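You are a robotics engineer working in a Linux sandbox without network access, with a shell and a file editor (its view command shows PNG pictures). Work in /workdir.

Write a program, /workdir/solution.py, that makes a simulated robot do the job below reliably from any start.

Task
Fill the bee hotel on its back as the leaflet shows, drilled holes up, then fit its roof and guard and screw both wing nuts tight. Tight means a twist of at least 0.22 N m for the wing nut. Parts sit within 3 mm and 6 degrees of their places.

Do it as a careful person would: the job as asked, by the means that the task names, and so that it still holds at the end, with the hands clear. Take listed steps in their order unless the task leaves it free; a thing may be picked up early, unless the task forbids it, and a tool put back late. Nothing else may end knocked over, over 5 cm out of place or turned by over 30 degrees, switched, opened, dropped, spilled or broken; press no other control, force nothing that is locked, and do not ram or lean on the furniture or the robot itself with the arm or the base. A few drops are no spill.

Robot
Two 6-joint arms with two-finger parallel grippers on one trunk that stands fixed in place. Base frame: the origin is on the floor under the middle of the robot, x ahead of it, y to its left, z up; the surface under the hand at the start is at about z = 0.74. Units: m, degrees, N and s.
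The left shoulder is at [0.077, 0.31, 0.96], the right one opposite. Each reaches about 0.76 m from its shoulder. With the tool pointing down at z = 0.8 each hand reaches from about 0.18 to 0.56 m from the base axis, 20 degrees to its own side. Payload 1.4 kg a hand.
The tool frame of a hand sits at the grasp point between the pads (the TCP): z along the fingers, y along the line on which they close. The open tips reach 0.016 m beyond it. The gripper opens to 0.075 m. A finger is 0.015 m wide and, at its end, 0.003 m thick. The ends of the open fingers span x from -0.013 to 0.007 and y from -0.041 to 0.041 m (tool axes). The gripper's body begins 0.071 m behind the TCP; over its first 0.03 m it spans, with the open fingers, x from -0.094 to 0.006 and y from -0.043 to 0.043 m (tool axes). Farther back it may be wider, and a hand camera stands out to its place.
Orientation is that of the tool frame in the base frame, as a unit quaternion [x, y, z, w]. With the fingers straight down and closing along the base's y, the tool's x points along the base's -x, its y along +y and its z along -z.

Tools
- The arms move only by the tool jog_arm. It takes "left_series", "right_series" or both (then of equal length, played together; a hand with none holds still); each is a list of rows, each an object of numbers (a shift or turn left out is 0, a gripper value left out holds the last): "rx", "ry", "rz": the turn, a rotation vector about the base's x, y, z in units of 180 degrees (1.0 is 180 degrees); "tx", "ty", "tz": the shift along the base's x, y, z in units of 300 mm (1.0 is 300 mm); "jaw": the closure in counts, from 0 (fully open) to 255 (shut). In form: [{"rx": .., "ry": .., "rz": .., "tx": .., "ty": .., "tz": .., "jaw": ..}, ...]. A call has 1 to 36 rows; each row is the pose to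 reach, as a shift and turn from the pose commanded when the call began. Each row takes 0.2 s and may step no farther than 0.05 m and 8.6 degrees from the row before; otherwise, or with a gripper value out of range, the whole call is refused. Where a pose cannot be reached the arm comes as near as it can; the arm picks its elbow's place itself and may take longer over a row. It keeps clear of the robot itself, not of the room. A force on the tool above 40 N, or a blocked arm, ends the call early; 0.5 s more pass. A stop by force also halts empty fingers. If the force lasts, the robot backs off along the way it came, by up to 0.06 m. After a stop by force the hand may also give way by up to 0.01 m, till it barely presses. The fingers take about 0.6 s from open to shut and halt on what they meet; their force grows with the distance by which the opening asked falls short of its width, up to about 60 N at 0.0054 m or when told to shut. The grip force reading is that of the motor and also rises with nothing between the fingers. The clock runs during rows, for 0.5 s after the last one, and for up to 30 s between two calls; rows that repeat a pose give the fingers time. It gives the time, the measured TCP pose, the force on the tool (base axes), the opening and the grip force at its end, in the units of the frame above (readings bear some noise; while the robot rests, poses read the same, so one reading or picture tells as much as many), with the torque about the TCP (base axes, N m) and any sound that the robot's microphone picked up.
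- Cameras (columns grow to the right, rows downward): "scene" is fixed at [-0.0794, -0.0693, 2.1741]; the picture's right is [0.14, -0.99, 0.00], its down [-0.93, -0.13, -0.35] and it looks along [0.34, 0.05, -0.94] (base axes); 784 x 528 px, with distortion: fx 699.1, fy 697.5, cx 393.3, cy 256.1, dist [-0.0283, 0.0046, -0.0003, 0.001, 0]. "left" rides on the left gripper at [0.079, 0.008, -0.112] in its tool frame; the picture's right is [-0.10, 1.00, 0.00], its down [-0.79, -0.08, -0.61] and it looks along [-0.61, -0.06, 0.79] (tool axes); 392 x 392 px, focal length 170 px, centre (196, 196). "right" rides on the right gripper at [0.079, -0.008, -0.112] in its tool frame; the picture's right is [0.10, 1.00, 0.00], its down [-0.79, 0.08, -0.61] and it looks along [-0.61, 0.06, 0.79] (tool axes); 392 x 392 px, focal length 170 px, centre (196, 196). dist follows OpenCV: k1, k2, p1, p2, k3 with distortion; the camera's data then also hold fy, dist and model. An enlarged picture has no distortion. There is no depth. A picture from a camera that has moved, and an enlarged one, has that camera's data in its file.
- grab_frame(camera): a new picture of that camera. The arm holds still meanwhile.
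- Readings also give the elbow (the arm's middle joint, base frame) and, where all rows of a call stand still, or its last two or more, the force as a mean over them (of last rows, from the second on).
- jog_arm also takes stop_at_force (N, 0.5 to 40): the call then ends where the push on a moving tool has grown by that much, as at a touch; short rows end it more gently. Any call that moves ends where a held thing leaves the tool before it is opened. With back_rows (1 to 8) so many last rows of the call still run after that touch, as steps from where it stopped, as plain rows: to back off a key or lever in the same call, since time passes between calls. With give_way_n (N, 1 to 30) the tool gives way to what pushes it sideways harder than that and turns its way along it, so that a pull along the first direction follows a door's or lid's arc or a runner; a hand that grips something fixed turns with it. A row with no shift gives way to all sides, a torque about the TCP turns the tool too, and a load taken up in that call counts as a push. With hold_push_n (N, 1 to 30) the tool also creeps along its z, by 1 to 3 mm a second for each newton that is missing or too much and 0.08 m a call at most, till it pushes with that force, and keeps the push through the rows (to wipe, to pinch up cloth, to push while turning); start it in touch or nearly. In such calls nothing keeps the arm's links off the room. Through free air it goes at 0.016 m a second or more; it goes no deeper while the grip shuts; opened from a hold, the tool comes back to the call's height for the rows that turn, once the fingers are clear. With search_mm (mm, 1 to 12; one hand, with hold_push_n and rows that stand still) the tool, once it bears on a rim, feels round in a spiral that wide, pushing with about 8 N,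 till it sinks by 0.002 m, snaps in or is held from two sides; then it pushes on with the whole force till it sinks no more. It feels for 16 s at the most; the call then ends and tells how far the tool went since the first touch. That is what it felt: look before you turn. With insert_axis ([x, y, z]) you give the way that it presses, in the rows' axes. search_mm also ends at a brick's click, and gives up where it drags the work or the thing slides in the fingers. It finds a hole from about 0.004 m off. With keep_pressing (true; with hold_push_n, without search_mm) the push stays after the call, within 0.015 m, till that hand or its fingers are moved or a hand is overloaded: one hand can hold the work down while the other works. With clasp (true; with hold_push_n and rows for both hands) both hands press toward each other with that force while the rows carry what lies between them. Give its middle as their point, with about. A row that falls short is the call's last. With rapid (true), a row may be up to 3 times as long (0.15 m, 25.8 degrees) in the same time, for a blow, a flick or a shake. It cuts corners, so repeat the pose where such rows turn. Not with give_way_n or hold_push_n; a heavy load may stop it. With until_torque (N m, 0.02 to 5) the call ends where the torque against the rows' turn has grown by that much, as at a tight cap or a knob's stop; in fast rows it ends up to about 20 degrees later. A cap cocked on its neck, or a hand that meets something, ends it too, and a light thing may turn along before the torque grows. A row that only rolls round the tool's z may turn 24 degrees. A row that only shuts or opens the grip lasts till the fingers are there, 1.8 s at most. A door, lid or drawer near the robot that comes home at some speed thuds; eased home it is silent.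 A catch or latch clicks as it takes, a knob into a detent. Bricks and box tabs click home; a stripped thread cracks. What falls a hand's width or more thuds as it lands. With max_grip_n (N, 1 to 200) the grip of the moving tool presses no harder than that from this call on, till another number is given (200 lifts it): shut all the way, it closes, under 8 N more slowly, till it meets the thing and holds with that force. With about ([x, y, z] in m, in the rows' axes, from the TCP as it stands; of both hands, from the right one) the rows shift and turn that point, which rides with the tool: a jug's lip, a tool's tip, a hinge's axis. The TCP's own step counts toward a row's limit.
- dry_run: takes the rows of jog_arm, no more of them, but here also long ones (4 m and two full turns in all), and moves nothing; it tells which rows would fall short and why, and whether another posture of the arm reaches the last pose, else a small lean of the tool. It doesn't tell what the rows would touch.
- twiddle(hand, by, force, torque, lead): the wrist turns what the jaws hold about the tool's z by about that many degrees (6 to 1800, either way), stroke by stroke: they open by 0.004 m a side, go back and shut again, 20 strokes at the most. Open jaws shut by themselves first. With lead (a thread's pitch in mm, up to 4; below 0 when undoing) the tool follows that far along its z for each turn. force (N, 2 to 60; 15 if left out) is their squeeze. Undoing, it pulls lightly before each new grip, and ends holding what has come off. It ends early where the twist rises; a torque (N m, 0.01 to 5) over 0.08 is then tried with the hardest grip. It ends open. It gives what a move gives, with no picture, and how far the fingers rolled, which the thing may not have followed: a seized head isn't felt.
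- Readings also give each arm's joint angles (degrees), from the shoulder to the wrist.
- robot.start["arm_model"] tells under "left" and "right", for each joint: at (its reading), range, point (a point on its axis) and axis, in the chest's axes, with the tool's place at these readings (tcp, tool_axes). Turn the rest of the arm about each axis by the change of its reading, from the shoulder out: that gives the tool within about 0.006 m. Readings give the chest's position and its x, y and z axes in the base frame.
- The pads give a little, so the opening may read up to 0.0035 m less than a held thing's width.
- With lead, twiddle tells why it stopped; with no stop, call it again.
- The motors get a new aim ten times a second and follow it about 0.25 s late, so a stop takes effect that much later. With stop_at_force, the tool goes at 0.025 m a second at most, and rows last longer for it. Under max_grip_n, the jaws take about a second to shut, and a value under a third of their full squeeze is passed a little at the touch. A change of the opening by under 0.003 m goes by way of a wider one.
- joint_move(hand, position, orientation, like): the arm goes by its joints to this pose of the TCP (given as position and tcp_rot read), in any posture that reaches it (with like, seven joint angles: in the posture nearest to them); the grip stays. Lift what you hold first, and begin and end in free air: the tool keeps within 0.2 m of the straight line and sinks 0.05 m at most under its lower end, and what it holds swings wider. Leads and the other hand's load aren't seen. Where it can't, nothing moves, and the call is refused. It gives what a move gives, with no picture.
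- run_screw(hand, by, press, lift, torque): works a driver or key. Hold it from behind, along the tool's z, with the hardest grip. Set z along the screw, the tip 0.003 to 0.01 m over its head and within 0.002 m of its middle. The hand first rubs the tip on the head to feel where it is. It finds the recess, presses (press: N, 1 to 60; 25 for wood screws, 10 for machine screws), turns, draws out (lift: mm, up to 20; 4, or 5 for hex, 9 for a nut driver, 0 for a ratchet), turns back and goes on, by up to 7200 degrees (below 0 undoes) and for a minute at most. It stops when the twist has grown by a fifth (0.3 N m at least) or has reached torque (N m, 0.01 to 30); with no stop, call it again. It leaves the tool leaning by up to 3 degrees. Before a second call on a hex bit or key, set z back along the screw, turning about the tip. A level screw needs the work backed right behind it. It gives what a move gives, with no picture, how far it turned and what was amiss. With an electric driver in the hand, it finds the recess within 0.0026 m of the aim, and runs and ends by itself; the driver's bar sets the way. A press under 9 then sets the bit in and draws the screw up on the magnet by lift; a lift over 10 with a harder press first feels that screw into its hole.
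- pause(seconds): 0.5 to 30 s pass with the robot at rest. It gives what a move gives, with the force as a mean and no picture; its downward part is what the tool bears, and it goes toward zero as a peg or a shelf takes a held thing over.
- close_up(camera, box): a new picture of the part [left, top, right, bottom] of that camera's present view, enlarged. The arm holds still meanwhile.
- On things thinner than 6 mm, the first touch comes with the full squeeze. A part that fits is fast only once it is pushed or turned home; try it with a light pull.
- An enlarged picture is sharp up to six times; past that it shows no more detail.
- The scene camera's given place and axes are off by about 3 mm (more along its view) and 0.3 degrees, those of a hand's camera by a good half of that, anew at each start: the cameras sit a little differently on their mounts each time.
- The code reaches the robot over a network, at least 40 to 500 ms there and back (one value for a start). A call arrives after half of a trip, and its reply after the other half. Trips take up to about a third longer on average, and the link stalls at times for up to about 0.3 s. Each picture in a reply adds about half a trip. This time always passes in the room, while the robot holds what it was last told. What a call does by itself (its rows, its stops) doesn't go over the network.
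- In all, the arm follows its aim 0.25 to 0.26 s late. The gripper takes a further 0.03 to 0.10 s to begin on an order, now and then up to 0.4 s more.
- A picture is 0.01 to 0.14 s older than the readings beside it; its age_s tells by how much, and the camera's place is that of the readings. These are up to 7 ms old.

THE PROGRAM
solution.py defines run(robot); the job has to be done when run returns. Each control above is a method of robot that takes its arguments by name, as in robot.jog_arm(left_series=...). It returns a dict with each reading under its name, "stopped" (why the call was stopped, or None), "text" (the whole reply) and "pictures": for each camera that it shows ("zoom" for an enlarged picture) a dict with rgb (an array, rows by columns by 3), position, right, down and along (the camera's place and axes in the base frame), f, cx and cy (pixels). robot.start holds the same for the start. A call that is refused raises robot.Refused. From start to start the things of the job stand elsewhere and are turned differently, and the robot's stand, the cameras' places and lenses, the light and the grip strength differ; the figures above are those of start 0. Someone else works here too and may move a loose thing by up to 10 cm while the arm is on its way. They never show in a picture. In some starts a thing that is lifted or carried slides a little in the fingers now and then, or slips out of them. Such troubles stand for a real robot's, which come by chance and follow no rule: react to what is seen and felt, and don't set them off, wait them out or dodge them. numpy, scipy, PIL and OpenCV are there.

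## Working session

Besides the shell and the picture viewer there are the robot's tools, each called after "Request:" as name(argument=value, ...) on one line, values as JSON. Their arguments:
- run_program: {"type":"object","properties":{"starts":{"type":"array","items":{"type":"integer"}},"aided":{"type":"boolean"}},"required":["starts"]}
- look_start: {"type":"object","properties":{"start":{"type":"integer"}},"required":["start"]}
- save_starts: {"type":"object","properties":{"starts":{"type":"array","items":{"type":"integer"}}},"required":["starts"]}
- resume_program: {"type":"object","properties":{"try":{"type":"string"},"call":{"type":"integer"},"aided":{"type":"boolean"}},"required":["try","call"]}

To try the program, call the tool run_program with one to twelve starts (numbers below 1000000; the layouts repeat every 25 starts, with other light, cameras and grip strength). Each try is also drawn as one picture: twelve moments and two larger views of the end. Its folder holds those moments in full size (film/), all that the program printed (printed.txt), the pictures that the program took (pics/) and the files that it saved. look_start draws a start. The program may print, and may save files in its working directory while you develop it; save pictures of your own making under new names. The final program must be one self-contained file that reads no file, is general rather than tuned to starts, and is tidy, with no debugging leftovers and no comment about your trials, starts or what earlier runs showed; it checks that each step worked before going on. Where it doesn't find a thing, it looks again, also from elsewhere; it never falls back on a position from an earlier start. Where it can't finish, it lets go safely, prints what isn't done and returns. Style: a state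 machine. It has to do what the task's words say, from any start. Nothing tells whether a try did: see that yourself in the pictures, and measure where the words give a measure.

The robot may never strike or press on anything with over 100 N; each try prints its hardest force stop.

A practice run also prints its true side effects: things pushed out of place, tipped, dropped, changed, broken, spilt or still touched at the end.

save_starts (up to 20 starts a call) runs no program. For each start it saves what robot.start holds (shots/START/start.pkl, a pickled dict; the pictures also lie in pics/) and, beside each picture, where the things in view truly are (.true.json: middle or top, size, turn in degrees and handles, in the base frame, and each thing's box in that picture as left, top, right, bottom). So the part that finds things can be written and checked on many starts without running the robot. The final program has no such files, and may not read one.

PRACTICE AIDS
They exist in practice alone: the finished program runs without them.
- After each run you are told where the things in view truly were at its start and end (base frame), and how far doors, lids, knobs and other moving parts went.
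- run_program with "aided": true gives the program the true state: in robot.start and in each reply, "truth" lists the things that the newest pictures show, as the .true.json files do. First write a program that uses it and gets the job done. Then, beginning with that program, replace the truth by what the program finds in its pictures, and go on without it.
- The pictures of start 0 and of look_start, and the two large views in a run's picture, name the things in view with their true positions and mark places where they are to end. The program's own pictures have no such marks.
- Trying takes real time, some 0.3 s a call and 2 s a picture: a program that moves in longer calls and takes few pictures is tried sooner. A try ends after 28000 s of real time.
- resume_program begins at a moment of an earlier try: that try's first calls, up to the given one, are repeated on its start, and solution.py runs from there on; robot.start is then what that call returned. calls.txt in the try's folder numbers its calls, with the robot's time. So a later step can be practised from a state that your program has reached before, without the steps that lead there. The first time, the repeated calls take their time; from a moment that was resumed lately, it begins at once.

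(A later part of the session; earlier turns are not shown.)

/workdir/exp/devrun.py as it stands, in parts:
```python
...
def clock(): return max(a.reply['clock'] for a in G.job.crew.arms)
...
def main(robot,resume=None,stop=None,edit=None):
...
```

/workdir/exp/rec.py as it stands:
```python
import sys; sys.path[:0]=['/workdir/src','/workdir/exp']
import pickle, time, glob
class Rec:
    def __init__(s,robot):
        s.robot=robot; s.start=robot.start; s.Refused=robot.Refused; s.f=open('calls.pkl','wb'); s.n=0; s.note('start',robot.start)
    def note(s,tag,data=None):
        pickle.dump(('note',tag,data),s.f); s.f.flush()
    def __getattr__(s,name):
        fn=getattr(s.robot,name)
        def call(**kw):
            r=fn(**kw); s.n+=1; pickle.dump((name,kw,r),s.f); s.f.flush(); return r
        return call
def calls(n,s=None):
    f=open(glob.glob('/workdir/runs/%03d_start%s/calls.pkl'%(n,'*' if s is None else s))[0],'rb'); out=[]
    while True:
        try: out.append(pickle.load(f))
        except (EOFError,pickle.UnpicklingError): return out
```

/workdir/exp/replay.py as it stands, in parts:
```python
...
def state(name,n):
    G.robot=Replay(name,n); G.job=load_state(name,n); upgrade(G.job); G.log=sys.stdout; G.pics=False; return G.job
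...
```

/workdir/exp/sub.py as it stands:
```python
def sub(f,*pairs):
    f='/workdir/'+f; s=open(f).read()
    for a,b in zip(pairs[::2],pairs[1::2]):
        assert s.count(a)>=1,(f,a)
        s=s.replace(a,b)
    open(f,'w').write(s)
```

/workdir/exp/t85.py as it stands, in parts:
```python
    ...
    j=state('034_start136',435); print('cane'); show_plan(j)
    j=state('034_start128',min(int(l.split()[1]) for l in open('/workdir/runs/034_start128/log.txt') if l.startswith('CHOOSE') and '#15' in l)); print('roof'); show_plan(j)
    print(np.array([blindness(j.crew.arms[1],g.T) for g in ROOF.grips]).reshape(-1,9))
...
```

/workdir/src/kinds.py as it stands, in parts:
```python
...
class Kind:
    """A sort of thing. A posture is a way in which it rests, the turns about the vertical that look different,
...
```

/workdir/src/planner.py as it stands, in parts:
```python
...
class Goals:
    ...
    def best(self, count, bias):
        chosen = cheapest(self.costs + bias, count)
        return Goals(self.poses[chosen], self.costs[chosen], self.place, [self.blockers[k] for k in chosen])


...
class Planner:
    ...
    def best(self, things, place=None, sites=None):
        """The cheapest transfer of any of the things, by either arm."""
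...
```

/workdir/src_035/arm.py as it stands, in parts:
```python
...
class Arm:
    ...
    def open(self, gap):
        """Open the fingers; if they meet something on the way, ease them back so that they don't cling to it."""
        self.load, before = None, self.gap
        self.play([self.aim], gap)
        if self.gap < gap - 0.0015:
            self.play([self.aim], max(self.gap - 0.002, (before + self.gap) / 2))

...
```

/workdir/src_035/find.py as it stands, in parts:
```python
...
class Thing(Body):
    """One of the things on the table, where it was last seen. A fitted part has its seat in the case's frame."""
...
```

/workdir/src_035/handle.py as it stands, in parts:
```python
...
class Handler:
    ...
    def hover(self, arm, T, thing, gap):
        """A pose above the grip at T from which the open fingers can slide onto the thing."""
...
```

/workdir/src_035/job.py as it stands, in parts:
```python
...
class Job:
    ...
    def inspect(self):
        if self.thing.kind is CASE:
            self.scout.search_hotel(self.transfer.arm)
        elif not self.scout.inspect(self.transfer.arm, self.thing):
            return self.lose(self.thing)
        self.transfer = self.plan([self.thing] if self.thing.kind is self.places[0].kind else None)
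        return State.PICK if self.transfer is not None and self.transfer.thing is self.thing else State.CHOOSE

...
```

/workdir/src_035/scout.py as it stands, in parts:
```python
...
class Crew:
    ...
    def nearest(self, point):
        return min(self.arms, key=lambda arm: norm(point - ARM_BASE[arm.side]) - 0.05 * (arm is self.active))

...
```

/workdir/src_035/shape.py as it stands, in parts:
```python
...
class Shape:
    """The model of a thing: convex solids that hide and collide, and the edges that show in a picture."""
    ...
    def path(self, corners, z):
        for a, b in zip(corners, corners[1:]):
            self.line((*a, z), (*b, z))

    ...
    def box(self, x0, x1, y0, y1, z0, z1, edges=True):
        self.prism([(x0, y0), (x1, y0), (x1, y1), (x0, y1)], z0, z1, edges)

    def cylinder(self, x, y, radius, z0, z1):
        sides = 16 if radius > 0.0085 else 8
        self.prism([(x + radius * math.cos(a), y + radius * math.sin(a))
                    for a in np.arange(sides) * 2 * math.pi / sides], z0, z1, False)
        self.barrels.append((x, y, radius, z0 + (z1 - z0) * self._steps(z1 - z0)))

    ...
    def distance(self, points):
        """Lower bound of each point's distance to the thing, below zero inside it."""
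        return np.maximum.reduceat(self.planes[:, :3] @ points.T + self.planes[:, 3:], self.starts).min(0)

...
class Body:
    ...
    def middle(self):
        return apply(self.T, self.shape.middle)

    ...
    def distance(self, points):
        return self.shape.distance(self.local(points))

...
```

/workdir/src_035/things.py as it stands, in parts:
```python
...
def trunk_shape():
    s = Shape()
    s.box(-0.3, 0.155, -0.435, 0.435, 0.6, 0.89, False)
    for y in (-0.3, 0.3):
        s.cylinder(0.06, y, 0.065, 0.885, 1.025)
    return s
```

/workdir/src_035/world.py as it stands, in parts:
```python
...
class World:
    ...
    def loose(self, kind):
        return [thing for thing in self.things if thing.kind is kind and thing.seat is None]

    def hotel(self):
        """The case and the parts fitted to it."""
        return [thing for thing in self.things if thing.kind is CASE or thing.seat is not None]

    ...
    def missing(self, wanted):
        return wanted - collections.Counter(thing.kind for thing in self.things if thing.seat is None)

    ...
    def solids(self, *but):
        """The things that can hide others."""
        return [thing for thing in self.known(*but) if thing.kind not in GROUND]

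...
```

```bash
cd /workdir/exp && cat > t93.py <<'E'
from t85 import *
import glob, io, contextlib
def trunk(m):
    s = Shape()
    s.box(-0.3, 0.155+m, -0.435-m, 0.435+m, 0.6, 0.89+m, False)
    for y in (-0.3, 0.3):
        s.cylinder(0.06, y, 0.065+m, 0.885, 1.025+m)
    return s
import inspect
print(inspect.getsource(Kind.__init__)); 
shapes={m:trunk(m) for m in (0,0.01)}
done=set()
for d in sorted(glob.glob('/workdir/runs/03[124]_*'),reverse=True):
    name=d.split('/')[-1]; lay=int(name.split('start')[1])%25
    if lay in done: continue
    try:
        n=min(int(l.split()[1]) for l in open(d+'/log.txt') if l.startswith('CHOOSE'))
        j=state(name,n)
    except Exception as e: print(name,e); continue
    done.add(lay); G.log=None
    for t in j.world.things:
        if t.kind in FIXED or t.kind is CASE or t.middle[0]>0.275: continue
        out=[]
        for m,s in shapes.items():
            tr=j.world.one(TRUNK); TRUNK.shape=s; j.world.things[j.world.things.index(tr)]=Thing(TRUNK,np.eye(4))
            b=j.planner.best([t])
            try: h=j.handler.hover(b.arm,b.T,t,b.gap); h=''
            except Exception as e: h='!'
            out.append('%.1f%s %s'%(b.cost,h,b.arm.side[0]) if b else 'NONE')
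        print(name,t.kind.name,t.middle*1000,out,flush=True)
E
time python t93.py 2>&1 | tail -60
```

```text
    def __init__(self, name, shape, postures, tint=None, grips=(), turns=1, reversible=False, weight=0.0, squeeze=20):
        self.name, self.shape, self.postures, self.tint = name, shape, postures, tint
        self.grips, self.weight, self.squeeze = grips, weight, squeeze
        self.symmetries = np.array([pose(turn(Z, 360 * k / turns)) @ flip for k in range(turns)
                                    for flip in (np.eye(4), END_OVER_END)[:1 + reversible]])

034_start95 bamboo cane [229.5 338.3 767.1] ['9.1 l', '9.1 l']
034_start95 bamboo cane [233.7 306.2 746.4] ['18.0 l', '18.0 l']
034_start95 nesting tube [254.1 160.9 768.7] ['9.0 l', '9.0 l']
034_start95 birch log [265.5  65.3 769.3] ['9.0 l', '9.0 l']
034_start65 roof [ 216.6 -420.2  785.8] ['19.5 r', '19.5 r']
034_start65 nesting tube [268.4 393.2 768.8] ['9.0 l', '9.0 l']
034_start65 bamboo cane [264.9   3.3 769.1] ['9.0 l', '9.0 l']
034_start129 nesting tube [274.6 163.5 751.5] ['13.3 l', '13.3 l']
032_start107 nesting tube [251.3  17.8 769.2] ['10.0 l', '10.0 l']
032_start107 wing nut [ 236.3 -394.6  747.2] ['19.9 r', '21.8 r']
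032_start101 bamboo cane [229.8 399.8 769. ] ['9.1 l', '9.1 l']
032_start101 bamboo cane [249.5  73.4 769. ] ['9.0 l', '9.0 l']
032_start101 bamboo cane [233.7 351.9 769. ] ['9.2 l', '9.2 l']
032_start101 wing nut [ 224.3 -385.2  750. ] ['12.1 r', '12.8 r']
031_start23 bamboo cane [249.2 159.8 769.2] ['9.0 l', '9.0 l']
031_start23 bamboo cane [254.8 -90.4 768.9] ['9.1 r', '9.1 r']
031_start23 bamboo cane [266.3  94.  776.8] ['9.0 l', '9.0 l']
031_start22 nesting tube [275.  31. 769.] ['9.0 l', '9.0 l']
031_start22 drilled block [239.4 181.7 774.5] ['10.0 l', '10.4 l']
031_start19 nesting tube [232.5 430.6 768.9] ['9.1 l', '9.1 l']
031_start19 bamboo cane [268.7 226.1 777. ] ['9.0 l', '9.0 l']
031_start19 birch log [272.1 337.3 772.7] ['9.1 l', '9.1 l']
031_start19 nesting tube [251.   29.7 769.1] ['9.0 l', '9.0 l']
031_start19 wing nut [ 234.7 -272.3  750.2] ['11.5 r', '11.8 r']
031_start18 drilled block [237.2 363.6 768.3] ['9.3 l', '9.4 l']
031_start16 nesting tube [271.2 -87.5 768.6] ['9.0 r', '9.0 r']
031_start16 drilled block [260.2 347.8 768.9] ['9.1 l', '9.2 l']
031_start16 bamboo cane [268.5  28.5 776.9] ['9.0 l', '9.0 l']
031_start16 bamboo cane [229.8 263.8 769.2] ['9.1 l', '9.1 l']
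real	0m31.234s
user	0m23.842s
sys	0m1.950s
```

```bash
cd /workdir && python - <<'E'
import sys; sys.path[:0]=['exp']
from sub import sub
sub('src/things.py', "s.box(-0.3, 0.155, -0.435, 0.435, 0.6, 0.89, False)", "s.box(-0.3, 0.165, -0.445, 0.445, 0.6, 0.9, False)",
 "s.cylinder(0.06, y, 0.065, 0.885, 1.025)", "s.cylinder(0.06, y, 0.075, 0.885, 1.035)")
E
cat src/scout.py
```

```text
from calib import *
from planner import *

PARK, STILL = (0.22, 60, 0, 1.12), 6
CASE_STATIONS = [(0.32, -35, 5, 1.08), (0.34, -25, 20, 1.1), (0.28, -50, 12, 1.1)]
CALIBRATION_VIEWS = [(0.27, 15, -25, -60), (0.3, 35, -20, 45), (0.26, 10, 0, 0), (0.32, 40, 0, 0), (0.3, 35, 20, -45),
                     (0.27, 15, 25, 60)]
SURVEY_STATIONS = ([(0.15, azimuth, 10, 1.09) for azimuth in (40, 5, -30, -62)]
                   + [(0.31, azimuth, 10, 1.07) for azimuth in (-50, -20, 10, 35)]
                   + [(0.39, azimuth, 27, 1.04) for azimuth in (15, -10, -35)])
TILES = [(0, 0, 196, 196), (98, 0, 294, 196), (196, 0, 392, 196)]
SIGHTS = np.array([Z] + [turn(Z, way) @ turn(Y, slant) @ Z for slant in (18, 35, 50) for way in range(0, 360, 30)])
HOTEL_LEVELS = tuple(TABLE + vec(FLOOR, PEG_TOP, RIM - 0.001, RIM + GUARD_PLATE))
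PLAUSIBLE, SURE = 0.5, 0.62


class Crew:
    """The two arms, of which one works while the other is parked, or comes over as a helper to look."""

    def __init__(self, robot, world):
        self.world, self.arms = world, [Arm(robot, side) for side in ARM_BASE]
        self.active = self.helper = None

    def idle(self):
        return next(arm for arm in self.arms if arm is not self.active)

    def busy(self):
        """The working hand and its load, as things in the other arm's way."""
        return [Thing(WRIST, self.active.T), *(Thing(self.active.load.thing.kind, body.T) for body in self.active.held())]

    def send(self, arm, q, rest=0, gap=None):
        arm.sync(sum(each.stops for each in self.arms))
        way = self.world.route(arm, q, gap, self.busy() if arm is self.helper else ())
        if way is None:
            raise Setback("there is no free way for the arm")
        arm.travel(way, rest, gap)

    def summon(self, q):
        self.helper = self.idle()
        self.send(self.helper, q, STILL)

    def dismiss(self):
        if self.helper is not None:
            self.send(self.helper, self.helper.station(*PARK))
        self.helper = None

    def nearest(self, point):
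        return min(self.arms, key=lambda arm: norm(point - ARM_BASE[arm.side]) - 0.05 * (arm is self.active))

    def go(self, arm, q, rest=0, gap=None):
        self.dismiss()
        if self.active is not arm:
            self.park()
        self.active = arm
        self.send(arm, q, rest, gap)

    def park(self):
        if self.active is not None:
            self.go(self.active, self.active.station(*PARK))
        self.active = None


def viewpoints(world, arm, body, distance, count, axis=None, more=()):
    """Joint angles from which the camera sees the body well, each from another side; the first looks along the axis."""
    azimuth = heading(body.middle - ARM_BASE[arm.side])
    turns = np.array([turn(turn(Z, azimuth) @ X, side) @ tool_axes(azimuth, lean, roll)
                      for lean in range(0, 61, 10) for side in (-25, 0, 25) for roll in (-50, 0, 50)])
    right, down, along = np.moveaxis(-SIGHTS @ turns @ arm.camera[:3, :3], -1, 0)
    which, sight = np.nonzero((np.abs(right) < 0.45 * along) & (np.abs(down + 0.58 * along) < 0.22 * along))
    which, sight, further = np.tile(which, 4), np.tile(sight, 4), np.repeat([0, 0.04, 0.09, 0.16], len(which))
    eyes = body.middle + SIGHTS[sight] * (distance + further)[:, None]
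    hands = shifted(np.array([pose(R) for R in turns])[which], eyes - turns[which] @ arm.camera[:3, 3])
    q, probes = arm.joints(hands), apply(body.T, some(body.shape.points, 24))
    others = [other for other in (*world.solids(), *more) if other is not body]
    hidden = np.array([np.any([other.hides(body.middle + distance * way, probes, 0) for other in others
                               if norm(other.middle - body.middle) < other.shape.radius + 0.1] or [probes[:, 0] < 0], 0).mean()
                       for way in SIGHTS])
    cost = 14 * further + 5 * hidden[sight] + excess(-joint_margin(q), -10, 6) + np.abs(q - arm.q).max(1) / 90
    cost += stretch(q)
    cost[(joint_margin(q) < 3) | (lowest(hands, arm.spheres()) < UNSEEN_TOP + 0.012)] = np.inf
    usable = np.flatnonzero(np.isfinite(cost))
    if len(usable):
        cost[usable[gaps(hands[usable], arm.spheres()[::3], [*world.without(), *more]).min(1) < 0.025]] = np.inf
    chosen, wish = [], 0 if axis is None else 12 * (1 - np.abs(SIGHTS[sight] @ axis))
    while len(chosen) < count and np.isfinite(cost).any():
        best = np.argmin(cost + (0 if chosen else wish))
        if more and world.route(arm, q[best], more=more) is None:
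            cost[sight == sight[best]] = np.inf
            continue
        chosen.append(q[best])
        cost += 40 * (SIGHTS[sight] @ SIGHTS[sight[best]] - math.cos(math.radians(36))).clip(0)
    return chosen


def case_in(view, expected=()):
    """The empty case, wherever the picture shows it in the middle of the table; the arm may still be uncalibrated."""
    def fitted(guess):
        prior = spread(0.02, 0.012, 3, 5)
        return fit_edges([view], CASE.shape, guess, prior, 0.004, start=fit_edges([view], CASE.shape, guess, prior, 0.009).T)

    suggested = Finder([view], vec(0.15, -0.35), vec(0.8, 0.35), 0.004).suggestions(CASE, [], 4)
    guesses = [*expected, *(T @ pose(turn(Z, yaw)) for _, T in suggested for yaw in range(0, 360, 90))]
    best = Fit(CASE.shape, np.eye(4))
    for _ in range(3):
        best = max([best, *map(fitted, guesses)], key=lambda fit: fit.quality)
        if best.quality > 0.76:
            break
        guesses = [best.T @ pose(turn(Z, yaw), 0.014 * way) for yaw in (0, 180) for way in (0 * X, X, -X, Y, -Y, Z, -Z)]
    return fit_edges([view], CASE.shape, best.T, spread(0.02, 0.02, 5, 5), 0.002)


def shows_holes(view, thing, height):
    """Whether the thing's end face at this height has small dark spots."""
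    x, y = np.meshgrid(*[np.arange(-0.025, 0.025, 0.001)] * 2)
    pixels = view.project(apply(thing.T, np.stack([x, y, 0 * x + height], -1))).astype(np.float32)
    face = cv2.remap(view.rgb.mean(2).astype(np.float32), pixels, None, cv2.INTER_LINEAR) + 3
    inside = thing.shape.distance(np.stack([x.ravel(), y.ravel(), np.full(x.size, LENGTH / 2)], 1)) < -0.003
    return (face < 0.7 * cv2.morphologyEx(face, cv2.MORPH_CLOSE, np.ones((11, 11)))).ravel()[inside].mean() > 0.04


class Scout:
    """Takes the pictures and keeps the world up to date with them."""

    def __init__(self, crew):
        self.crew, self.world, self.surveys, self.dismissed = crew, crew.world, 0, []

    def sightings(self, arm):
        for station in CASE_STATIONS:
            self.crew.go(arm, arm.station(*station), STILL)
            first = case_in(arm.look())
            if first.quality > PLAUSIBLE:
                break
        else:
            raise Setback("the case is not in sight")
        found, case = [], Body(CASE.shape, first.T)
        for aspect in CALIBRATION_VIEWS:
            q = viewpoint(arm, case.middle, *aspect)
            if q is not None:
                self.crew.go(arm, q, STILL)
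                view = arm.look(case.middle, 0.3)
                fit = case_in(view, [case.T])
                if fit.quality > 0.68:
                    found.append(Sighting(arm, view, fit))
                    case.T = calibrate(found)[0]
        return found

    def calibrate(self):
        """Learn both arms' errors from pictures of the case."""
        found = [sighting for arm in self.crew.arms for sighting in self.sightings(arm)]
        found = max(([s for s in found if s.case[:3, 0] @ one.case[:3, 0] > 0.97] for one in found), key=len, default=[])
        case, misfits = calibrate(found) if found else (None, [])
        if any(sum(s.arm is arm and misfit < 2.5 for s, misfit in zip(found, misfits)) < 4 for arm in self.crew.arms):
            raise Setback("the pictures of the case disagree")
        self.world.things.append(Thing(CASE, case))

    def survey(self, wanted):
        """Look over the whole table, each time from other places, and find the fixtures and the loose things anew."""
        world, views = self.world, []
        self.dismissed = self.dismissed if self.surveys % 2 else []
        change = vec(0.02, 7, 0, -0.015) * (0, 1, -1)[self.surveys % 3]
        self.surveys += 1
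        for arm in sorted(self.crew.arms, key=lambda arm: arm is not self.crew.active):
            for station in SURVEY_STATIONS:
                self.crew.go(arm, arm.station(*(station + change)), STILL, FULL_GAP)
                views += [arm.crop(tile) for tile in TILES]
        finder = Finder(views)
        kept = FIXED if len(world.hotel()) > 1 else (TRUNK,)
        world.things = [thing for thing in world.things if thing.kind in kept] + world.hotel()
        self.find_hotel(finder)
        for kind in (BENCH, LEAFLET, BOARD):
            if world.one(kind) is None:
                found = finder.sole(kind, world.known())
                if found is None or found.quality < 0.25:
                    raise Setback(f"the {kind.name} is not in sight")
                world.things += [found, Thing(COUNTER, levelled(found.T, TABLE))] if kind is BENCH else [found]
        self.gather(finder, wanted)

    def gather(self, finder, wanted):
        """Add the missing things that the pictures show on the table or the hotel, then look closely at other specks."""
        world, middle = self.world, self.world.one(CASE).middle[:2]
        self.add(finder, wanted)
        for thing in world.loose(GUARD) + world.loose(ROOF):
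            if thing.quality < SURE and not self.inspect(self.crew.nearest(thing.middle), thing):
                world.forget(thing)
        if world.missing(wanted) and len(world.hotel()) > 1:
            self.add(Finder(finder.views, middle - 0.13, middle + 0.13), wanted, HOTEL_LEVELS)
        looks = 2 + sum(world.missing(wanted).values())
        for point in finder.specks(world.known()) if world.missing(wanted) else ():
            explained = any(thing.distance(point[None])[0] < 0.0085 for thing in world.known())
            explained |= any(norm((point - speck)[:2]) < 0.015 for speck in self.dismissed)
            if looks and world.missing(wanted) and not explained:
                looks, count = looks - 1, len(world.things)
                self.add(self.pictures(self.crew.nearest(point), Body(NUT.shape, pose(p=point)), 3, 0.13), wanted)
                self.dismissed += [point] * (len(world.things) == count)

    def add(self, finder, wanted, supports=(TABLE, TRAY)):
        """Add what the pictures show of the things that are still missing."""
        world = self.world
        for kind in (GUARD, ROOF):
            found = finder.sole(kind, world.known(), 8) if world.missing(wanted)[kind] and TABLE in supports else None
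            if found is not None and found.quality > 0.35:
                world.things.append(found)
        small = {kind: count for kind, count in world.missing(wanted).items() if kind not in (GUARD, ROOF)}
        world.things += finder.small(small, world.known(), supports)

    def pictures(self, arm, body, count, size, axis=None):
        views = []
        for q in viewpoints(self.world, arm, body, 0.165 + 0.4 * size, count, axis):
            self.crew.go(arm, q, STILL)
            views.append(arm.look(body.middle, size))
        return Finder(views, body.middle[:2] - size / 2, body.middle[:2] + size / 2)

    def search(self, body, wanted):
        """Look for the missing things around the place where one was last."""
        self.gather(self.pictures(self.crew.nearest(body.middle), body, 4, 2 * body.shape.radius + 0.25), wanted)

    def inspect(self, arm, thing):
        """Look closely at a loose thing, and at which end is drilled; False if it isn't there."""
        axis = thing.T[:3, 2].copy()
        finder = self.pictures(arm, thing, 2, 2 * thing.shape.radius + 0.05, axis if abs(axis[2]) < 0.5 else None)
        found = finder.again(thing, self.world.known(thing))
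        if found.quality < PLAUSIBLE:
            return False
        thing.T, thing.quality = found.T, 1.0
        if thing.kind in DRILLED:
            facing = [unit(view.eye - thing.middle) @ thing.T[:3, 2] for view in finder.views]
            k = np.argmax(np.abs(facing))
            if abs(facing[k]) < 0.35:
                raise Setback(f"no end of the {thing.kind.name} was in view")
            if shows_holes(finder.views[k], thing, LENGTH * (facing[k] > 0)) != (facing[k] > 0):
                thing.T = thing.T @ END_OVER_END
        return True

    def find_hotel(self, finder):
        landmark = self.world.landmark()
        found = finder.again(landmark, self.world.known(*self.world.hotel()), self.world.hotel())
        if found.quality > 0.4:
            self.world.move(landmark, found.T)
        return found.quality > 0.4

    def search_hotel(self, arm):
        if not self.find_hotel(self.pictures(arm, self.world.landmark(), 3, 0.45)):
            raise Setback("the case is not in sight")

    def glance(self, arm, thing):
        """Correct a loose thing's pose from where the hand is; False if it isn't there."""
        view, others = arm.look(thing.middle, 2 * thing.shape.radius + 0.03), self.world.solids(thing)
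        prior = spread(0.005, 0.0012, 0.8, 4, pivot=thing.middle - thing.T[:3, 3])
        fit = fit_edges([view], thing.shape, thing.T, prior, 0.002, others, sweep(view, thing, others, 0.008))
        if fit.quality > PLAUSIBLE:
            self.world.move(thing, fit.T)
        return fit.quality > PLAUSIBLE

    def hotel_in(self, view, more):
        landmark = self.world.landmark()
        guess = Body(landmark.shape, landmark.T if landmark.tilted else levelled(landmark.T, landmark.support))
        others, prior = self.world.solids(landmark) + more, spread(0.008, 0.003, 0.6, 2)

        def fitted(start):
            rough = fit_edges([view], guess.shape, guess.T, prior, 0.004, others, start)
            return fit_edges([view], guess.shape, guess.T, prior, 0.002, others, rough.T)

        return max(fitted(guess.T), fitted(sweep(view, guess, others, 0.012)), key=lambda fit: fit.quality)

    def see_hotel(self, arm):
        """Correct the hotel's pose from where the hand is; False if it isn't there."""
        landmark = self.world.landmark()
        fit = self.hotel_in(arm.look(landmark.middle, 0.25), arm.held())
        if fit.quality > PLAUSIBLE:
            self.world.move(landmark, fit.T)
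        return fit.quality > PLAUSIBLE

    def side_views(self, arm):
        """The other arm's picture of the load over the hotel, if it gets one. The hotel in it tells where it was taken."""
        crew, landmark, busy = self.crew, self.world.landmark(), self.crew.busy()
        helper, views = crew.idle(), []
        for q in viewpoints(self.world, helper, busy[-1], 0.25, 1, arm.T[:3, 1], busy):
            try:
                crew.summon(q)
            except Setback as trouble:
                print(f"no view from the side: {trouble}")
                break
            view = helper.look((landmark.middle + 2 * busy[-1].middle) / 3, 0.26)
            fit = self.hotel_in(view, [arm.body, busy[-1]])
            view.T = landmark.T @ inv(fit.T) @ view.T
            views += [view] * (fit.quality > PLAUSIBLE)
        crew.dismiss()
        return views

    def see_load(self, arm, beside=()):
        """Measure how the load lies in the fingers; True if it has slid.

        The hand's own camera sees a slide poorly: without a view from the side it has to fit clearly better."""
        load, body = arm.load, arm.held()[0]
        views, others = [arm.look(body.middle, 2.3 * body.shape.radius + 0.01), *beside], self.world.solids() + [arm.body]
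        pivot, slack = -arm.T[:3, :3] @ load.gripped[:3, 3], [0] + [0.001] * len(beside)

        def fitted(hold, give):
            skew = 0.6 * len(views)
            prior = spread((0.001 * give, 0.0015), 0.001 * give, (skew, 0.7 * give * len(views)), skew, arm.T[:3, :3], pivot)
            fit = fit_edges(views, body.shape, arm.T @ hold, prior, 0.002 + 0.001 * give, others, slack=slack)
            return fit_edges(views, body.shape, arm.T @ hold, prior, 0.0015, others, fit.T, slack)

        down = arm.T[:3, :3].T @ -Z * (1, 0, 1)
        holds = [load.gripped @ pose(turn(Z, spin)) for spin in (0, -11, 11, -22, 22)[:5 if load.thing.kind is NUT else 1]]
        fits = [fitted(hold, 1) for hold in holds]
        k = np.argmax([fit.quality - 0.06 * bool(k) for k, fit in enumerate(fits)])
        still = fits[k]
        slid = max((fitted(pose(turn(Y, tilt), depth * down) @ holds[k], 3) for depth in (0, 0.005, 0.01)
                    for tilt in (0, -7, 7, -14, 14)[:5 if beside else 3]), key=lambda fit: fit.quality)
        margin = 0.01 if beside else 0.2 if load.thing.kind in DIVIDERS else 0.07
        best = slid if slid.quality > max(still.quality + margin, PLAUSIBLE) else still
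        load.T = inv(arm.T) @ best.T
        if beside and best.quality > PLAUSIBLE:
            load.gripped = load.T
        return best is slid

    def see_part(self, view, part):
        """The best match for a fitted part at or above its seat; a nut may be at any turn, and cocked on its stud."""
        others, reach = self.world.solids(part), 0.003 if part.kind is LOG else 0.002

        def worth(fit):
            return fit.quality - 4 * abs(fit.middle[2] - part.middle[2])

        def best(steps, turns, prior, way=Z):
            starts = [shifted(part.T, step * way) @ turned(np.eye(4), R, part.shape.middle) for step in steps for R in turns]
            return max((fit_edges([view], part.shape, start, prior, reach, others) for start in starts), key=worth)

        if part.kind is not NUT:
            found = [best((0, 0.005, 0.01, 0.015, 0.02, 0.026), [UPRIGHT], spread(0.001, 0.003, 1.5, 1))]
            if part.kind is LOG:
                along = self.world.one(CASE).T[:3, 0]
                found.append(best(np.linspace(-0.006, 0.006, 5), [UPRIGHT], spread(0.003, 0.0005, 0.3, 1), along))
            return max(found, key=worth)
        spins = [turn(Z, spin) for spin in range(0, 180, 15)]
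        found = best((0.001, 0.005, 0.009, 0.013), spins, spread(0.001, 0.003, 1.5, 8))
        if found.quality < 0.55:
            tilts = [spin @ turn(axis, 20) for spin in spins for axis in (X, -X, Y, -Y)]
            cocked = best((0.005, 0.009), tilts, spread(0.0015, 0.003, 5, 8))
            found = cocked if cocked.quality > found.quality + 0.08 else found
        return found

    def see_hooked(self, views, pipe):
        """The best match for a pipe that has caught on top of its peg and leans away from there."""
        peg, others = vec(*pipe.middle[:2], TABLE + PEG_TOP), self.world.solids(pipe)

        def fitted(start, reach):
            prior = spread(0.005, 0.004, 8, 1, pivot=peg - start[:3, 3])
            return fit_edges(views, pipe.shape, start, prior, reach, others, slack=reach / 4)

        rough = [fitted(pose(turn(turn(Z, way) @ X, tilt), peg - depth * Z), 0.007)
                 for tilt, depth in ((12, 0.002), (24, 0.003), (36, 0.005), (48, 0.002)) for way in range(0, 360, 20)]
        rough.sort(key=lambda fit: -fit.quality)
        return max((fitted(fitted(fit.T, 0.007).T, 0.003) for fit in rough[:8]), key=lambda fit: fit.quality)

    def check_seat(self, arm, part, highest):
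        """A fitted part as it is seen, None if it isn't. Other sides are looked at unless it is plainly down."""
        def down(fit):
            return fit.middle[2] - part.middle[2] <= highest

        found, views, least = [], [], 0.9 * PLAUSIBLE
        arm.play([arm.aim] * 3)
        near = self.see_hotel(arm)
        if not near:
            self.search_hotel(arm)
        for q in [None] * near + viewpoints(self.world, arm, part, 0.2 + part.shape.radius, 3 - near):
            if q is not None:
                self.crew.go(arm, q, STILL)
                before = part.T
                if not self.see_hotel(arm):
                    continue
                for earlier in (*views, *found):
                    earlier.T = part.T @ inv(before) @ earlier.T
            views.append(arm.look(part.middle, 2.3 * part.shape.radius + (0.02 if q is None else 0.04)))
            found.append(self.see_part(views[-1], part))
            if found[-1].quality > (least if part.kind is NUT else 0.6) and down(found[-1]):
                return found[-1]
        if part.kind in PIPES and views:
            found.append(self.see_hooked(views, part))
        found = [fit for fit in found if fit.quality > least]
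        return max(found, key=lambda fit: fit.quality + 0.1 * down(fit), default=None)
```

```bash
cd /workdir && python - <<'E'
import sys; sys.path[:0]=['exp']
from sub import sub
sub('src/scout.py', """        kept = FIXED if len(world.hotel()) > 1 else (TRUNK,)
""", """        kept = FIXED if len(world.hotel()) > 1 else (TRUNK,)
        small = [thing for kind in wanted if kind not in (GUARD, ROOF) for thing in world.loose(kind)]
""",
"""        self.gather(finder, wanted)

    def gather(""", """        self.gather(finder, wanted)
        for thing in small:
            free = all(other.distance(thing.middle[None])[0] > 0.005 for other in world.solids())
            if free and world.missing(wanted)[thing.kind] and self.inspect(self.crew.nearest(thing.middle), thing):
                world.things.append(thing)

    def gather(""")
E
cat exp/devrun.py; sed -n 1,250p src/find.py | grep -n "def again" -A28
```

```text
# development wrapper: logs, overlays, state pickles, resume
import os; os.environ['OMP_NUM_THREADS']='1'; os.environ['OPENBLAS_NUM_THREADS']='1'
import sys; sys.path[:0]=['/workdir/src','/workdir/exp']
import pickle,time,glob,fcntl,traceback,functools
import job as J, scout as S, handle as H, kinds as K, arm as A, find as F, planner as P, fit as FT
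from job import *
from rec import Rec,calls
cv2.setNumThreads(1); np.set_printoptions(precision=1,suppress=True,linewidth=200)
KINDS={k.name:k for k in vars(K).values() if isinstance(k,Kind)}
OBJ={('kind',n):k for n,k in KINDS.items()}; OBJ.update({('shape',n):k.shape for n,k in KINDS.items()}); OBJ.update({('place',i):p for i,p in enumerate(PLACES)})
IDS={id(o):k for k,o in OBJ.items()}
class Pk(pickle.Pickler):
    def persistent_id(s,o): return ('robot',0) if o is G.robot else IDS.get(id(o))
class Up(pickle.Unpickler):
    def persistent_load(s,k): return G.robot if k[0]=='robot' else OBJ[tuple(k)]
class G: robot=None; log=None; job=None; view=None; base=0; pics=True; fits=[]
def mm(d): return np.round(d*np.repeat([1000,57.3],3),1)
def log(*a): print(*a,file=G.log,flush=True)
def clock(): return max(a.reply['clock'] for a in G.job.crew.arms)
def ncall(): return G.base+G.robot.n
def draw(v,bodies,others=(),scale=1.5,col=(0,255,255)):
    im=cv2.resize(v.rgb,None,fx=scale,fy=scale,interpolation=cv2.INTER_CUBIC)
    for b in bodies:
        try: Pt,_,_=visible_edges(v,b,[o for o in others if o is not b])
        except Exception: continue
        for u in v.project(apply(b.T,Pt)): cv2.circle(im,(int((u[0]+.5)*scale*16-8),int((u[1]+.5)*scale*16-8)),12,col,-1,cv2.LINE_AA,4)
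    return im
def snap(tag,v,bodies,others=()):
    if G.pics: cv2.imwrite('ov/%04d_%s.jpg'%(ncall(),tag),draw(v,bodies,others)[...,::-1],[1,88])
def where(t): return '%s (%.3f %.3f %.3f) yaw %.0f tilt %.0f'%(t.kind.name,*t.middle,heading(t.T[:,0]),angle_between(t.T[:3,2],Z))
def wrap_(cls,name):
    def deco(f):
        orig=getattr(cls,name); setattr(cls,name,lambda *a,**k:f(orig,*a,**k))
    return deco
@wrap_(Arm,'view')
def _(o,s,d): G.view=o(s,d); return G.view
def _fit(*a,**k): f=FT.fit_edges(*a,**k); G.fits.append(f); G.fits=G.fits[-80:]; return f
S.fit_edges=_fit
@wrap_(Scout,'glance')
def _(o,s,arm,t):
    T=t.T; r=o(s,arm,t); f=G.fits[-1]; log('    glance',ncall(),'q%.2f'%f.quality,mm(difference(f.T,T))); snap('glance',G.view,[f],s.world.solids(t)); return r
@wrap_(Scout,'hotel_in')
def _(o,s,*a): f=o(s,*a); G.fits.append(f); return f
@wrap_(Scout,'see_hotel')
def _(o,s,arm):
    t=s.world.landmark(); T=t.T; r=o(s,arm); f=G.fits[-1]; G.hotel='hotel %d q%.2f %s'%(ncall(),f.quality,mm(difference(f.T,T)))
    if not arm.load or not r: log('    '+G.hotel)
    snap('hotel',G.view,[f],s.world.solids(t)+arm.held()); return r
@wrap_(Scout,'see_load')
def _(o,s,arm,beside=()):
    T=arm.load.gripped; G.fits=[]; r=o(s,arm,beside); b=arm.held()[0]; rel=G.job.release; e=''; ff=min(G.fits,key=lambda f:norm(difference(f.T,b.T)))
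    for v in beside: snap('side',v,[b],s.world.solids()+[arm.body])
    if rel is not None and rel.place:
        c=s.world.one(CASE).T; foot=b.middle-b.T[:3,2]*np.sign(b.T[2,2])*b.shape.half[2]; want=apply(rel.place.T,b.shape.middle*(1,1,0))
        e='foot %s'%((apply(inv(c),foot)-want)*1000)
    log('   ',getattr(G,'hotel',''),'%s q%.2f'%('both' if beside else 'load',ff.quality),mm(difference(arm.load.T,T)),'SLID' if r else '',e); G.hotel=''; snap('load',G.view,[b],s.world.solids()); return r
@wrap_(Scout,'side_views')
def _(o,s,arm):
    n=ncall(); G.fits=[]; r=o(s,arm); c=s.world.landmark()
    if G.fits: f=G.fits[-1]; log('    side q%.2f'%f.quality,mm(difference(f.T,c.T)),'across %.2f'%abs(unit(G.view.eye-arm.T[:3,3])@arm.T[:3,1]))
    else: log('    side NONE')
    return r
@wrap_(Scout,'see_part')
def _(o,s,v,t,*a):
    f=o(s,v,t,*a); log('    part',ncall(),'q%.2f'%f.quality,mm(difference(f.T,t.T))); snap('part',G.view,[f],s.world.solids(t)); return f
@wrap_(Scout,'see_hooked')
def _(o,s,vs,t):
    f=o(s,vs,t); log('    hooked',ncall(),'q%.2f'%f.quality,mm(difference(f.T,t.T))); G.hooked=(vs,f); return f
@wrap_(Finder,'again')
def _(o,s,t,*a):
    f=o(s,t,*a); log('    again',ncall(),'q%.2f'%f.quality,len(s.views),mm(np.r_[f.middle-t.middle,difference(f.T,t.T)[3:]]))
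    for k,v in enumerate(s.views[:3] if len(s.views)<9 else []): snap('again%d'%k,v,[f])
    return f
@wrap_(Scout,'add')
def _(o,s,finder,w,*a):
    before=list(s.world.things); t0=time.process_time(); o(s,finder,w,*a)
    log('    found',', '.join('%s(%.3f %.3f t%.0f q%.2f)'%(t.kind.name.split()[-1],*t.middle[:2],angle_between(t.T[:3,2],Z),t.quality) for t in s.world.things if t not in before or t.kind in FIXED[2:] and len(finder.views)>9),'missing',{k.name:n for k,n in s.world.missing(w).items()},'%.0fs'%(time.process_time()-t0))
    if G.pics:
        p=finder.plan(TRAY+.03); im=np.clip((p.colour.astype(np.float32)**2-.02)*300,0,255).astype(np.uint8)
        for t in s.world.known():
            for u in ((apply(t.T,t.shape.points)[:,:2]-p.low)/p.cell).astype(int): cv2.circle(im,(int(u[1]),int(u[0])),0,(0,255,255))
        cv2.imwrite('ov/%04d_plan.jpg'%ncall(),im[::-1,::-1,::-1])
_cal=S.calibrate
def cal(f):
    r=_cal(f)
    if len({x.arm for x in f})>1: log('    calib',r[1],*[(a.side,a.offsets,a.shift*1000) for a in G.job.crew.arms])
    return r
S.calibrate=cal
@wrap_(Job,'plan')
def _(o,s,things):
    t0=time.process_time(); t=o(s,things)
    if t is None: log('    plan NONE')
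    elif s.state is State.INSPECT or t.thing is not s.thing:
        rel=t.release; log('    plan',t.arm.side[0],where(t.thing),'r%.2f lean %.0f skew %.0f gap %.0f ->'%(norm((t.thing.middle-ARM_BASE[t.arm.side])[:2]),lean_of(t.T),math.degrees(norm(difference(t.hand,t.grip.T)[3:])),t.gap*1e3),'place' if rel.place else 'spot (%.2f %.2f) yaw %.0f tilt %.0f'%(*rel.T[:2,3],heading(rel.T[:,0]),angle_between(rel.T[:3,2],Z)),'lean %.0f cost %.1f %.1fs'%(lean_of(rel.T@t.grip.T),t.cost,time.process_time()-t0))
    return t
@wrap_(Handler,'grasp')
def _(o,s,t):
    e=mm(difference(t.arm.T,t.T))
    try: o(s,t)
    finally: log('    grasp',ncall(),e,'gap %.1f of %.1f'%(t.arm.gap*1e3,t.grip.width*1e3),'sag',t.arm.sag)
@wrap_(Handler,'lower')
def _(o,s,arm,place,line,top,goal):
    G.trace=[]; G.line=(line,goal)
    try: r=o(s,arm,place,line,top,goal)
    finally: G.line=None
    log('    lower',ncall(),'goal %.0f'%(goal*1e3),'ok' if r else 'STUCK',' '.join(G.trace)); return r
G.line=None
for nm in ('glide','wiggle'):
    def mk(nm):
        def f(o,s,*a,**k):
            o(s,*a,**k)
            if G.line:
                line,goal=G.line; c=G.job.world.one(CASE).T; b=s.load.thing.shape; pt=np.r_[b.middle[:2],b.middle[2]-b.half[2]*np.sign((s.T@s.load.T)[2,2])]
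                d=c[:3,:3].T@(apply(s.T@s.load.T,pt)-apply(line(goal)@s.load.T,pt))*1000; G.trace.append('%s(%.1f %.1f %.0f)'%('w' if nm=='wiggle' else '',d[0],d[1],d[2]+goal*1000))
        return f
    wrap_(Arm,nm)(mk(nm))
@wrap_(Handler,'centre')
def _(o,s,log_,off): log('    centre',ncall(),off*1000); o(s,log_,off); log('    centred',ncall())
_nestle=Handler.nestle
def nestle(arm,T,side):
    if G.line: G.trace.append('N%+d'%side)
    _nestle(arm,T,side)
    if G.line: G.trace.append('[%.0f]'%((arm.T-G.line[0](0))[2,3]*1000))
Handler.nestle=staticmethod(nestle)
@wrap_(Arm,'jump')
def _(o,s,q): T=s.T; o(s,q); log('    jump',ncall(),s.side,mm(difference(s.T,T)) if s.stops or ncall()>3 else '')
@wrap_(Handler,'tighten')
def _(o,s,arm):
    q=arm.q[5]; n=ncall(); G.tw=[]; r=o(s,arm); log('    tighten',n,r,'q6 %.0f -> %.0f'%(q,arm.q[5]),' '.join(G.tw)); G.tw=None; return r
G.tw=None
@wrap_(Arm,'push')
def _(o,s,f,t=0.0):
    o(s,f,t)
    if G.tw is not None and t: G.tw.append('%.2f'%(MIRROR[s.side]*(s.aim-s.sag-s.q)[5]*STIFFNESS[5]))
@wrap_(Arm,'read')
def _(o,s,r):
    o(s,r)
    if G.log and r is not G.robot.start:
        for l in r['text'].split('\n'):
            if any(w in l for w in ('sound','heard','stopped','out of reach')): log('      !',ncall(),l[:170])
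@wrap_(Job,'setback')
def _(o,s,t): log('  SETBACK',ncall(),type(t).__name__,t); return o(s,t)
@wrap_(Finder,'sole')
def _(o,s,*a): hold_lock(s); return o(s,*a)
G.lock=None
def hold_lock(finder):
    if not G.pics: return
    if len(finder.views)>9 and G.lock is None: G.lock=open('/tmp/lock%d'%(os.getpid()%2),'w'); fcntl.flock(G.lock,fcntl.LOCK_EX)
class Stop(Exception): pass
def load_state(name,n):
    return Up(open('/workdir/runs/%s/st/%04d.pkl'%(name,n),'rb')).load()
def upgrade(j):
    for a in j.crew.arms: a.__dict__.setdefault('stops',0); a.__dict__.setdefault('synced',0)
    j.crew.__dict__.setdefault('helper',None); j.planner.__dict__.setdefault('covered',None)
    if j.world.one(BENCH) and not j.world.one(COUNTER): j.world.things.append(Thing(COUNTER,levelled(j.world.one(BENCH).T,TABLE)))
def main(robot,resume=None,stop=None,edit=None):
    G.robot=Rec(robot); G.log=open('log.txt','w'); os.makedirs('ov',exist_ok=True); os.makedirs('st',exist_ok=True)
    if resume: G.job=load_state(*resume); G.base=resume[1]; upgrade(G.job)
    else: G.job=Job(G.robot)
    if edit: edit(G.job)
    last=[None]
    def enter(name):
        def f(o,s):
            if G.lock: G.lock.close(); G.lock=None
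            if last[0]!=ncall(): last[0]=ncall(); Pk(open('st/%04d.pkl'%ncall(),'wb')).dump(s)
            if name!='choose' or True: log('%s %d t%.0f cpu%.0f #%d'%(name.upper(),ncall(),clock(),time.process_time(),len(PLACES)-len(s.places)))
            if stop and stop(s) or os.path.exists('/workdir/STOP') or os.path.exists('STOP'): raise Stop
            return o(s)
        return f
    for st in State:
        if st is not State.END: wrap_(Job,st.name.lower())(enter(st.name.lower()))
    try: G.job.run()
    except Stop: print('stopped')
    except Exception: log(traceback.format_exc()); print(traceback.format_exc()[-500:])
212:    def again(self, thing, known, hotel=()):
213-        """The best match for a thing that was seen near here before. A piece of the hotel takes the others along."""
214-        def confirmed(T, thorough):
215-            riders = [Thing(part.kind, T @ inv(thing.T) @ part.T) for part in hotel if part is not thing]
216-            return self.confirm(thing.kind, T, known + riders, thorough)
217-
218-        found = [confirmed(thing.T, False)]
219-        if found[0].quality < 0.72 or thing.kind is NUT and thing.tilted:
220-            for _, T in self.suggestions(thing.kind, known, 3, (thing.support,) if hotel else (TABLE, TRAY)):
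221-                reversed_ = hotel and T[:3, 0] @ thing.T[:3, 0] < 0
222-                found.append(confirmed(T @ pose(turn(Z, 180)) if reversed_ else T, True))
223-        return max(found, key=lambda match: match.quality)
224-
225-    def small(self, wanted, known, supports=(TABLE, TRAY)):
226-        """Up to the wanted number of each kind. Clear matches come first and then hide the doubtful ones."""
227-        found = []
228-        for least, more in ((0.74, 3), (0.64, 6), (0.54, 10))[:3 if TABLE in supports else 2]:
229-            candidates = []
230-            for kind, count in wanted.items():
231-                missing = count - sum(thing.kind is kind for thing in found)
232-                tried = []
233-                suggested = self.suggestions(kind, known + found, 2 * missing + more, supports) if missing else ()
234-                for _, T in sorted(suggested, key=lambda entry: -entry[0]):
235-                    guess = Body(kind.shape, T)
236-                    if not any(norm((guess.middle - other.middle)[:2]) < 0.005 and T[2, 2] == other.T[2, 2]
237-                               and abs(T[2, 3] - other.T[2, 3]) < 0.012 for other in tried):
238-                        tried.append(guess)
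239-                        candidates.append(self.confirm(kind, T, known + found, more > 3 and len(tried) <= missing + 3))
240-            for thing in sorted(candidates, key=lambda thing: -thing.quality):
```

```bash
cd /workdir && cat > solution.py <<'E'
import sys; sys.path[:0]=['/workdir/exp']
from devrun import *
def run(robot): main(robot, stop=lambda j:clock()>3800)
E
rm -f STOP; rm -rf src_038; cp -r src src_038; python exp/build.py && python -c "import sys; sys.path[:0]=['exp']; import devrun; print('ok')"; df -h /workdir | tail -1
```

```text
twice: []
unused: ['angle_between'] ['View.on_level']
lines 2982 long 64
ok
/dev/vda        252G   25G   57G  31% /
```

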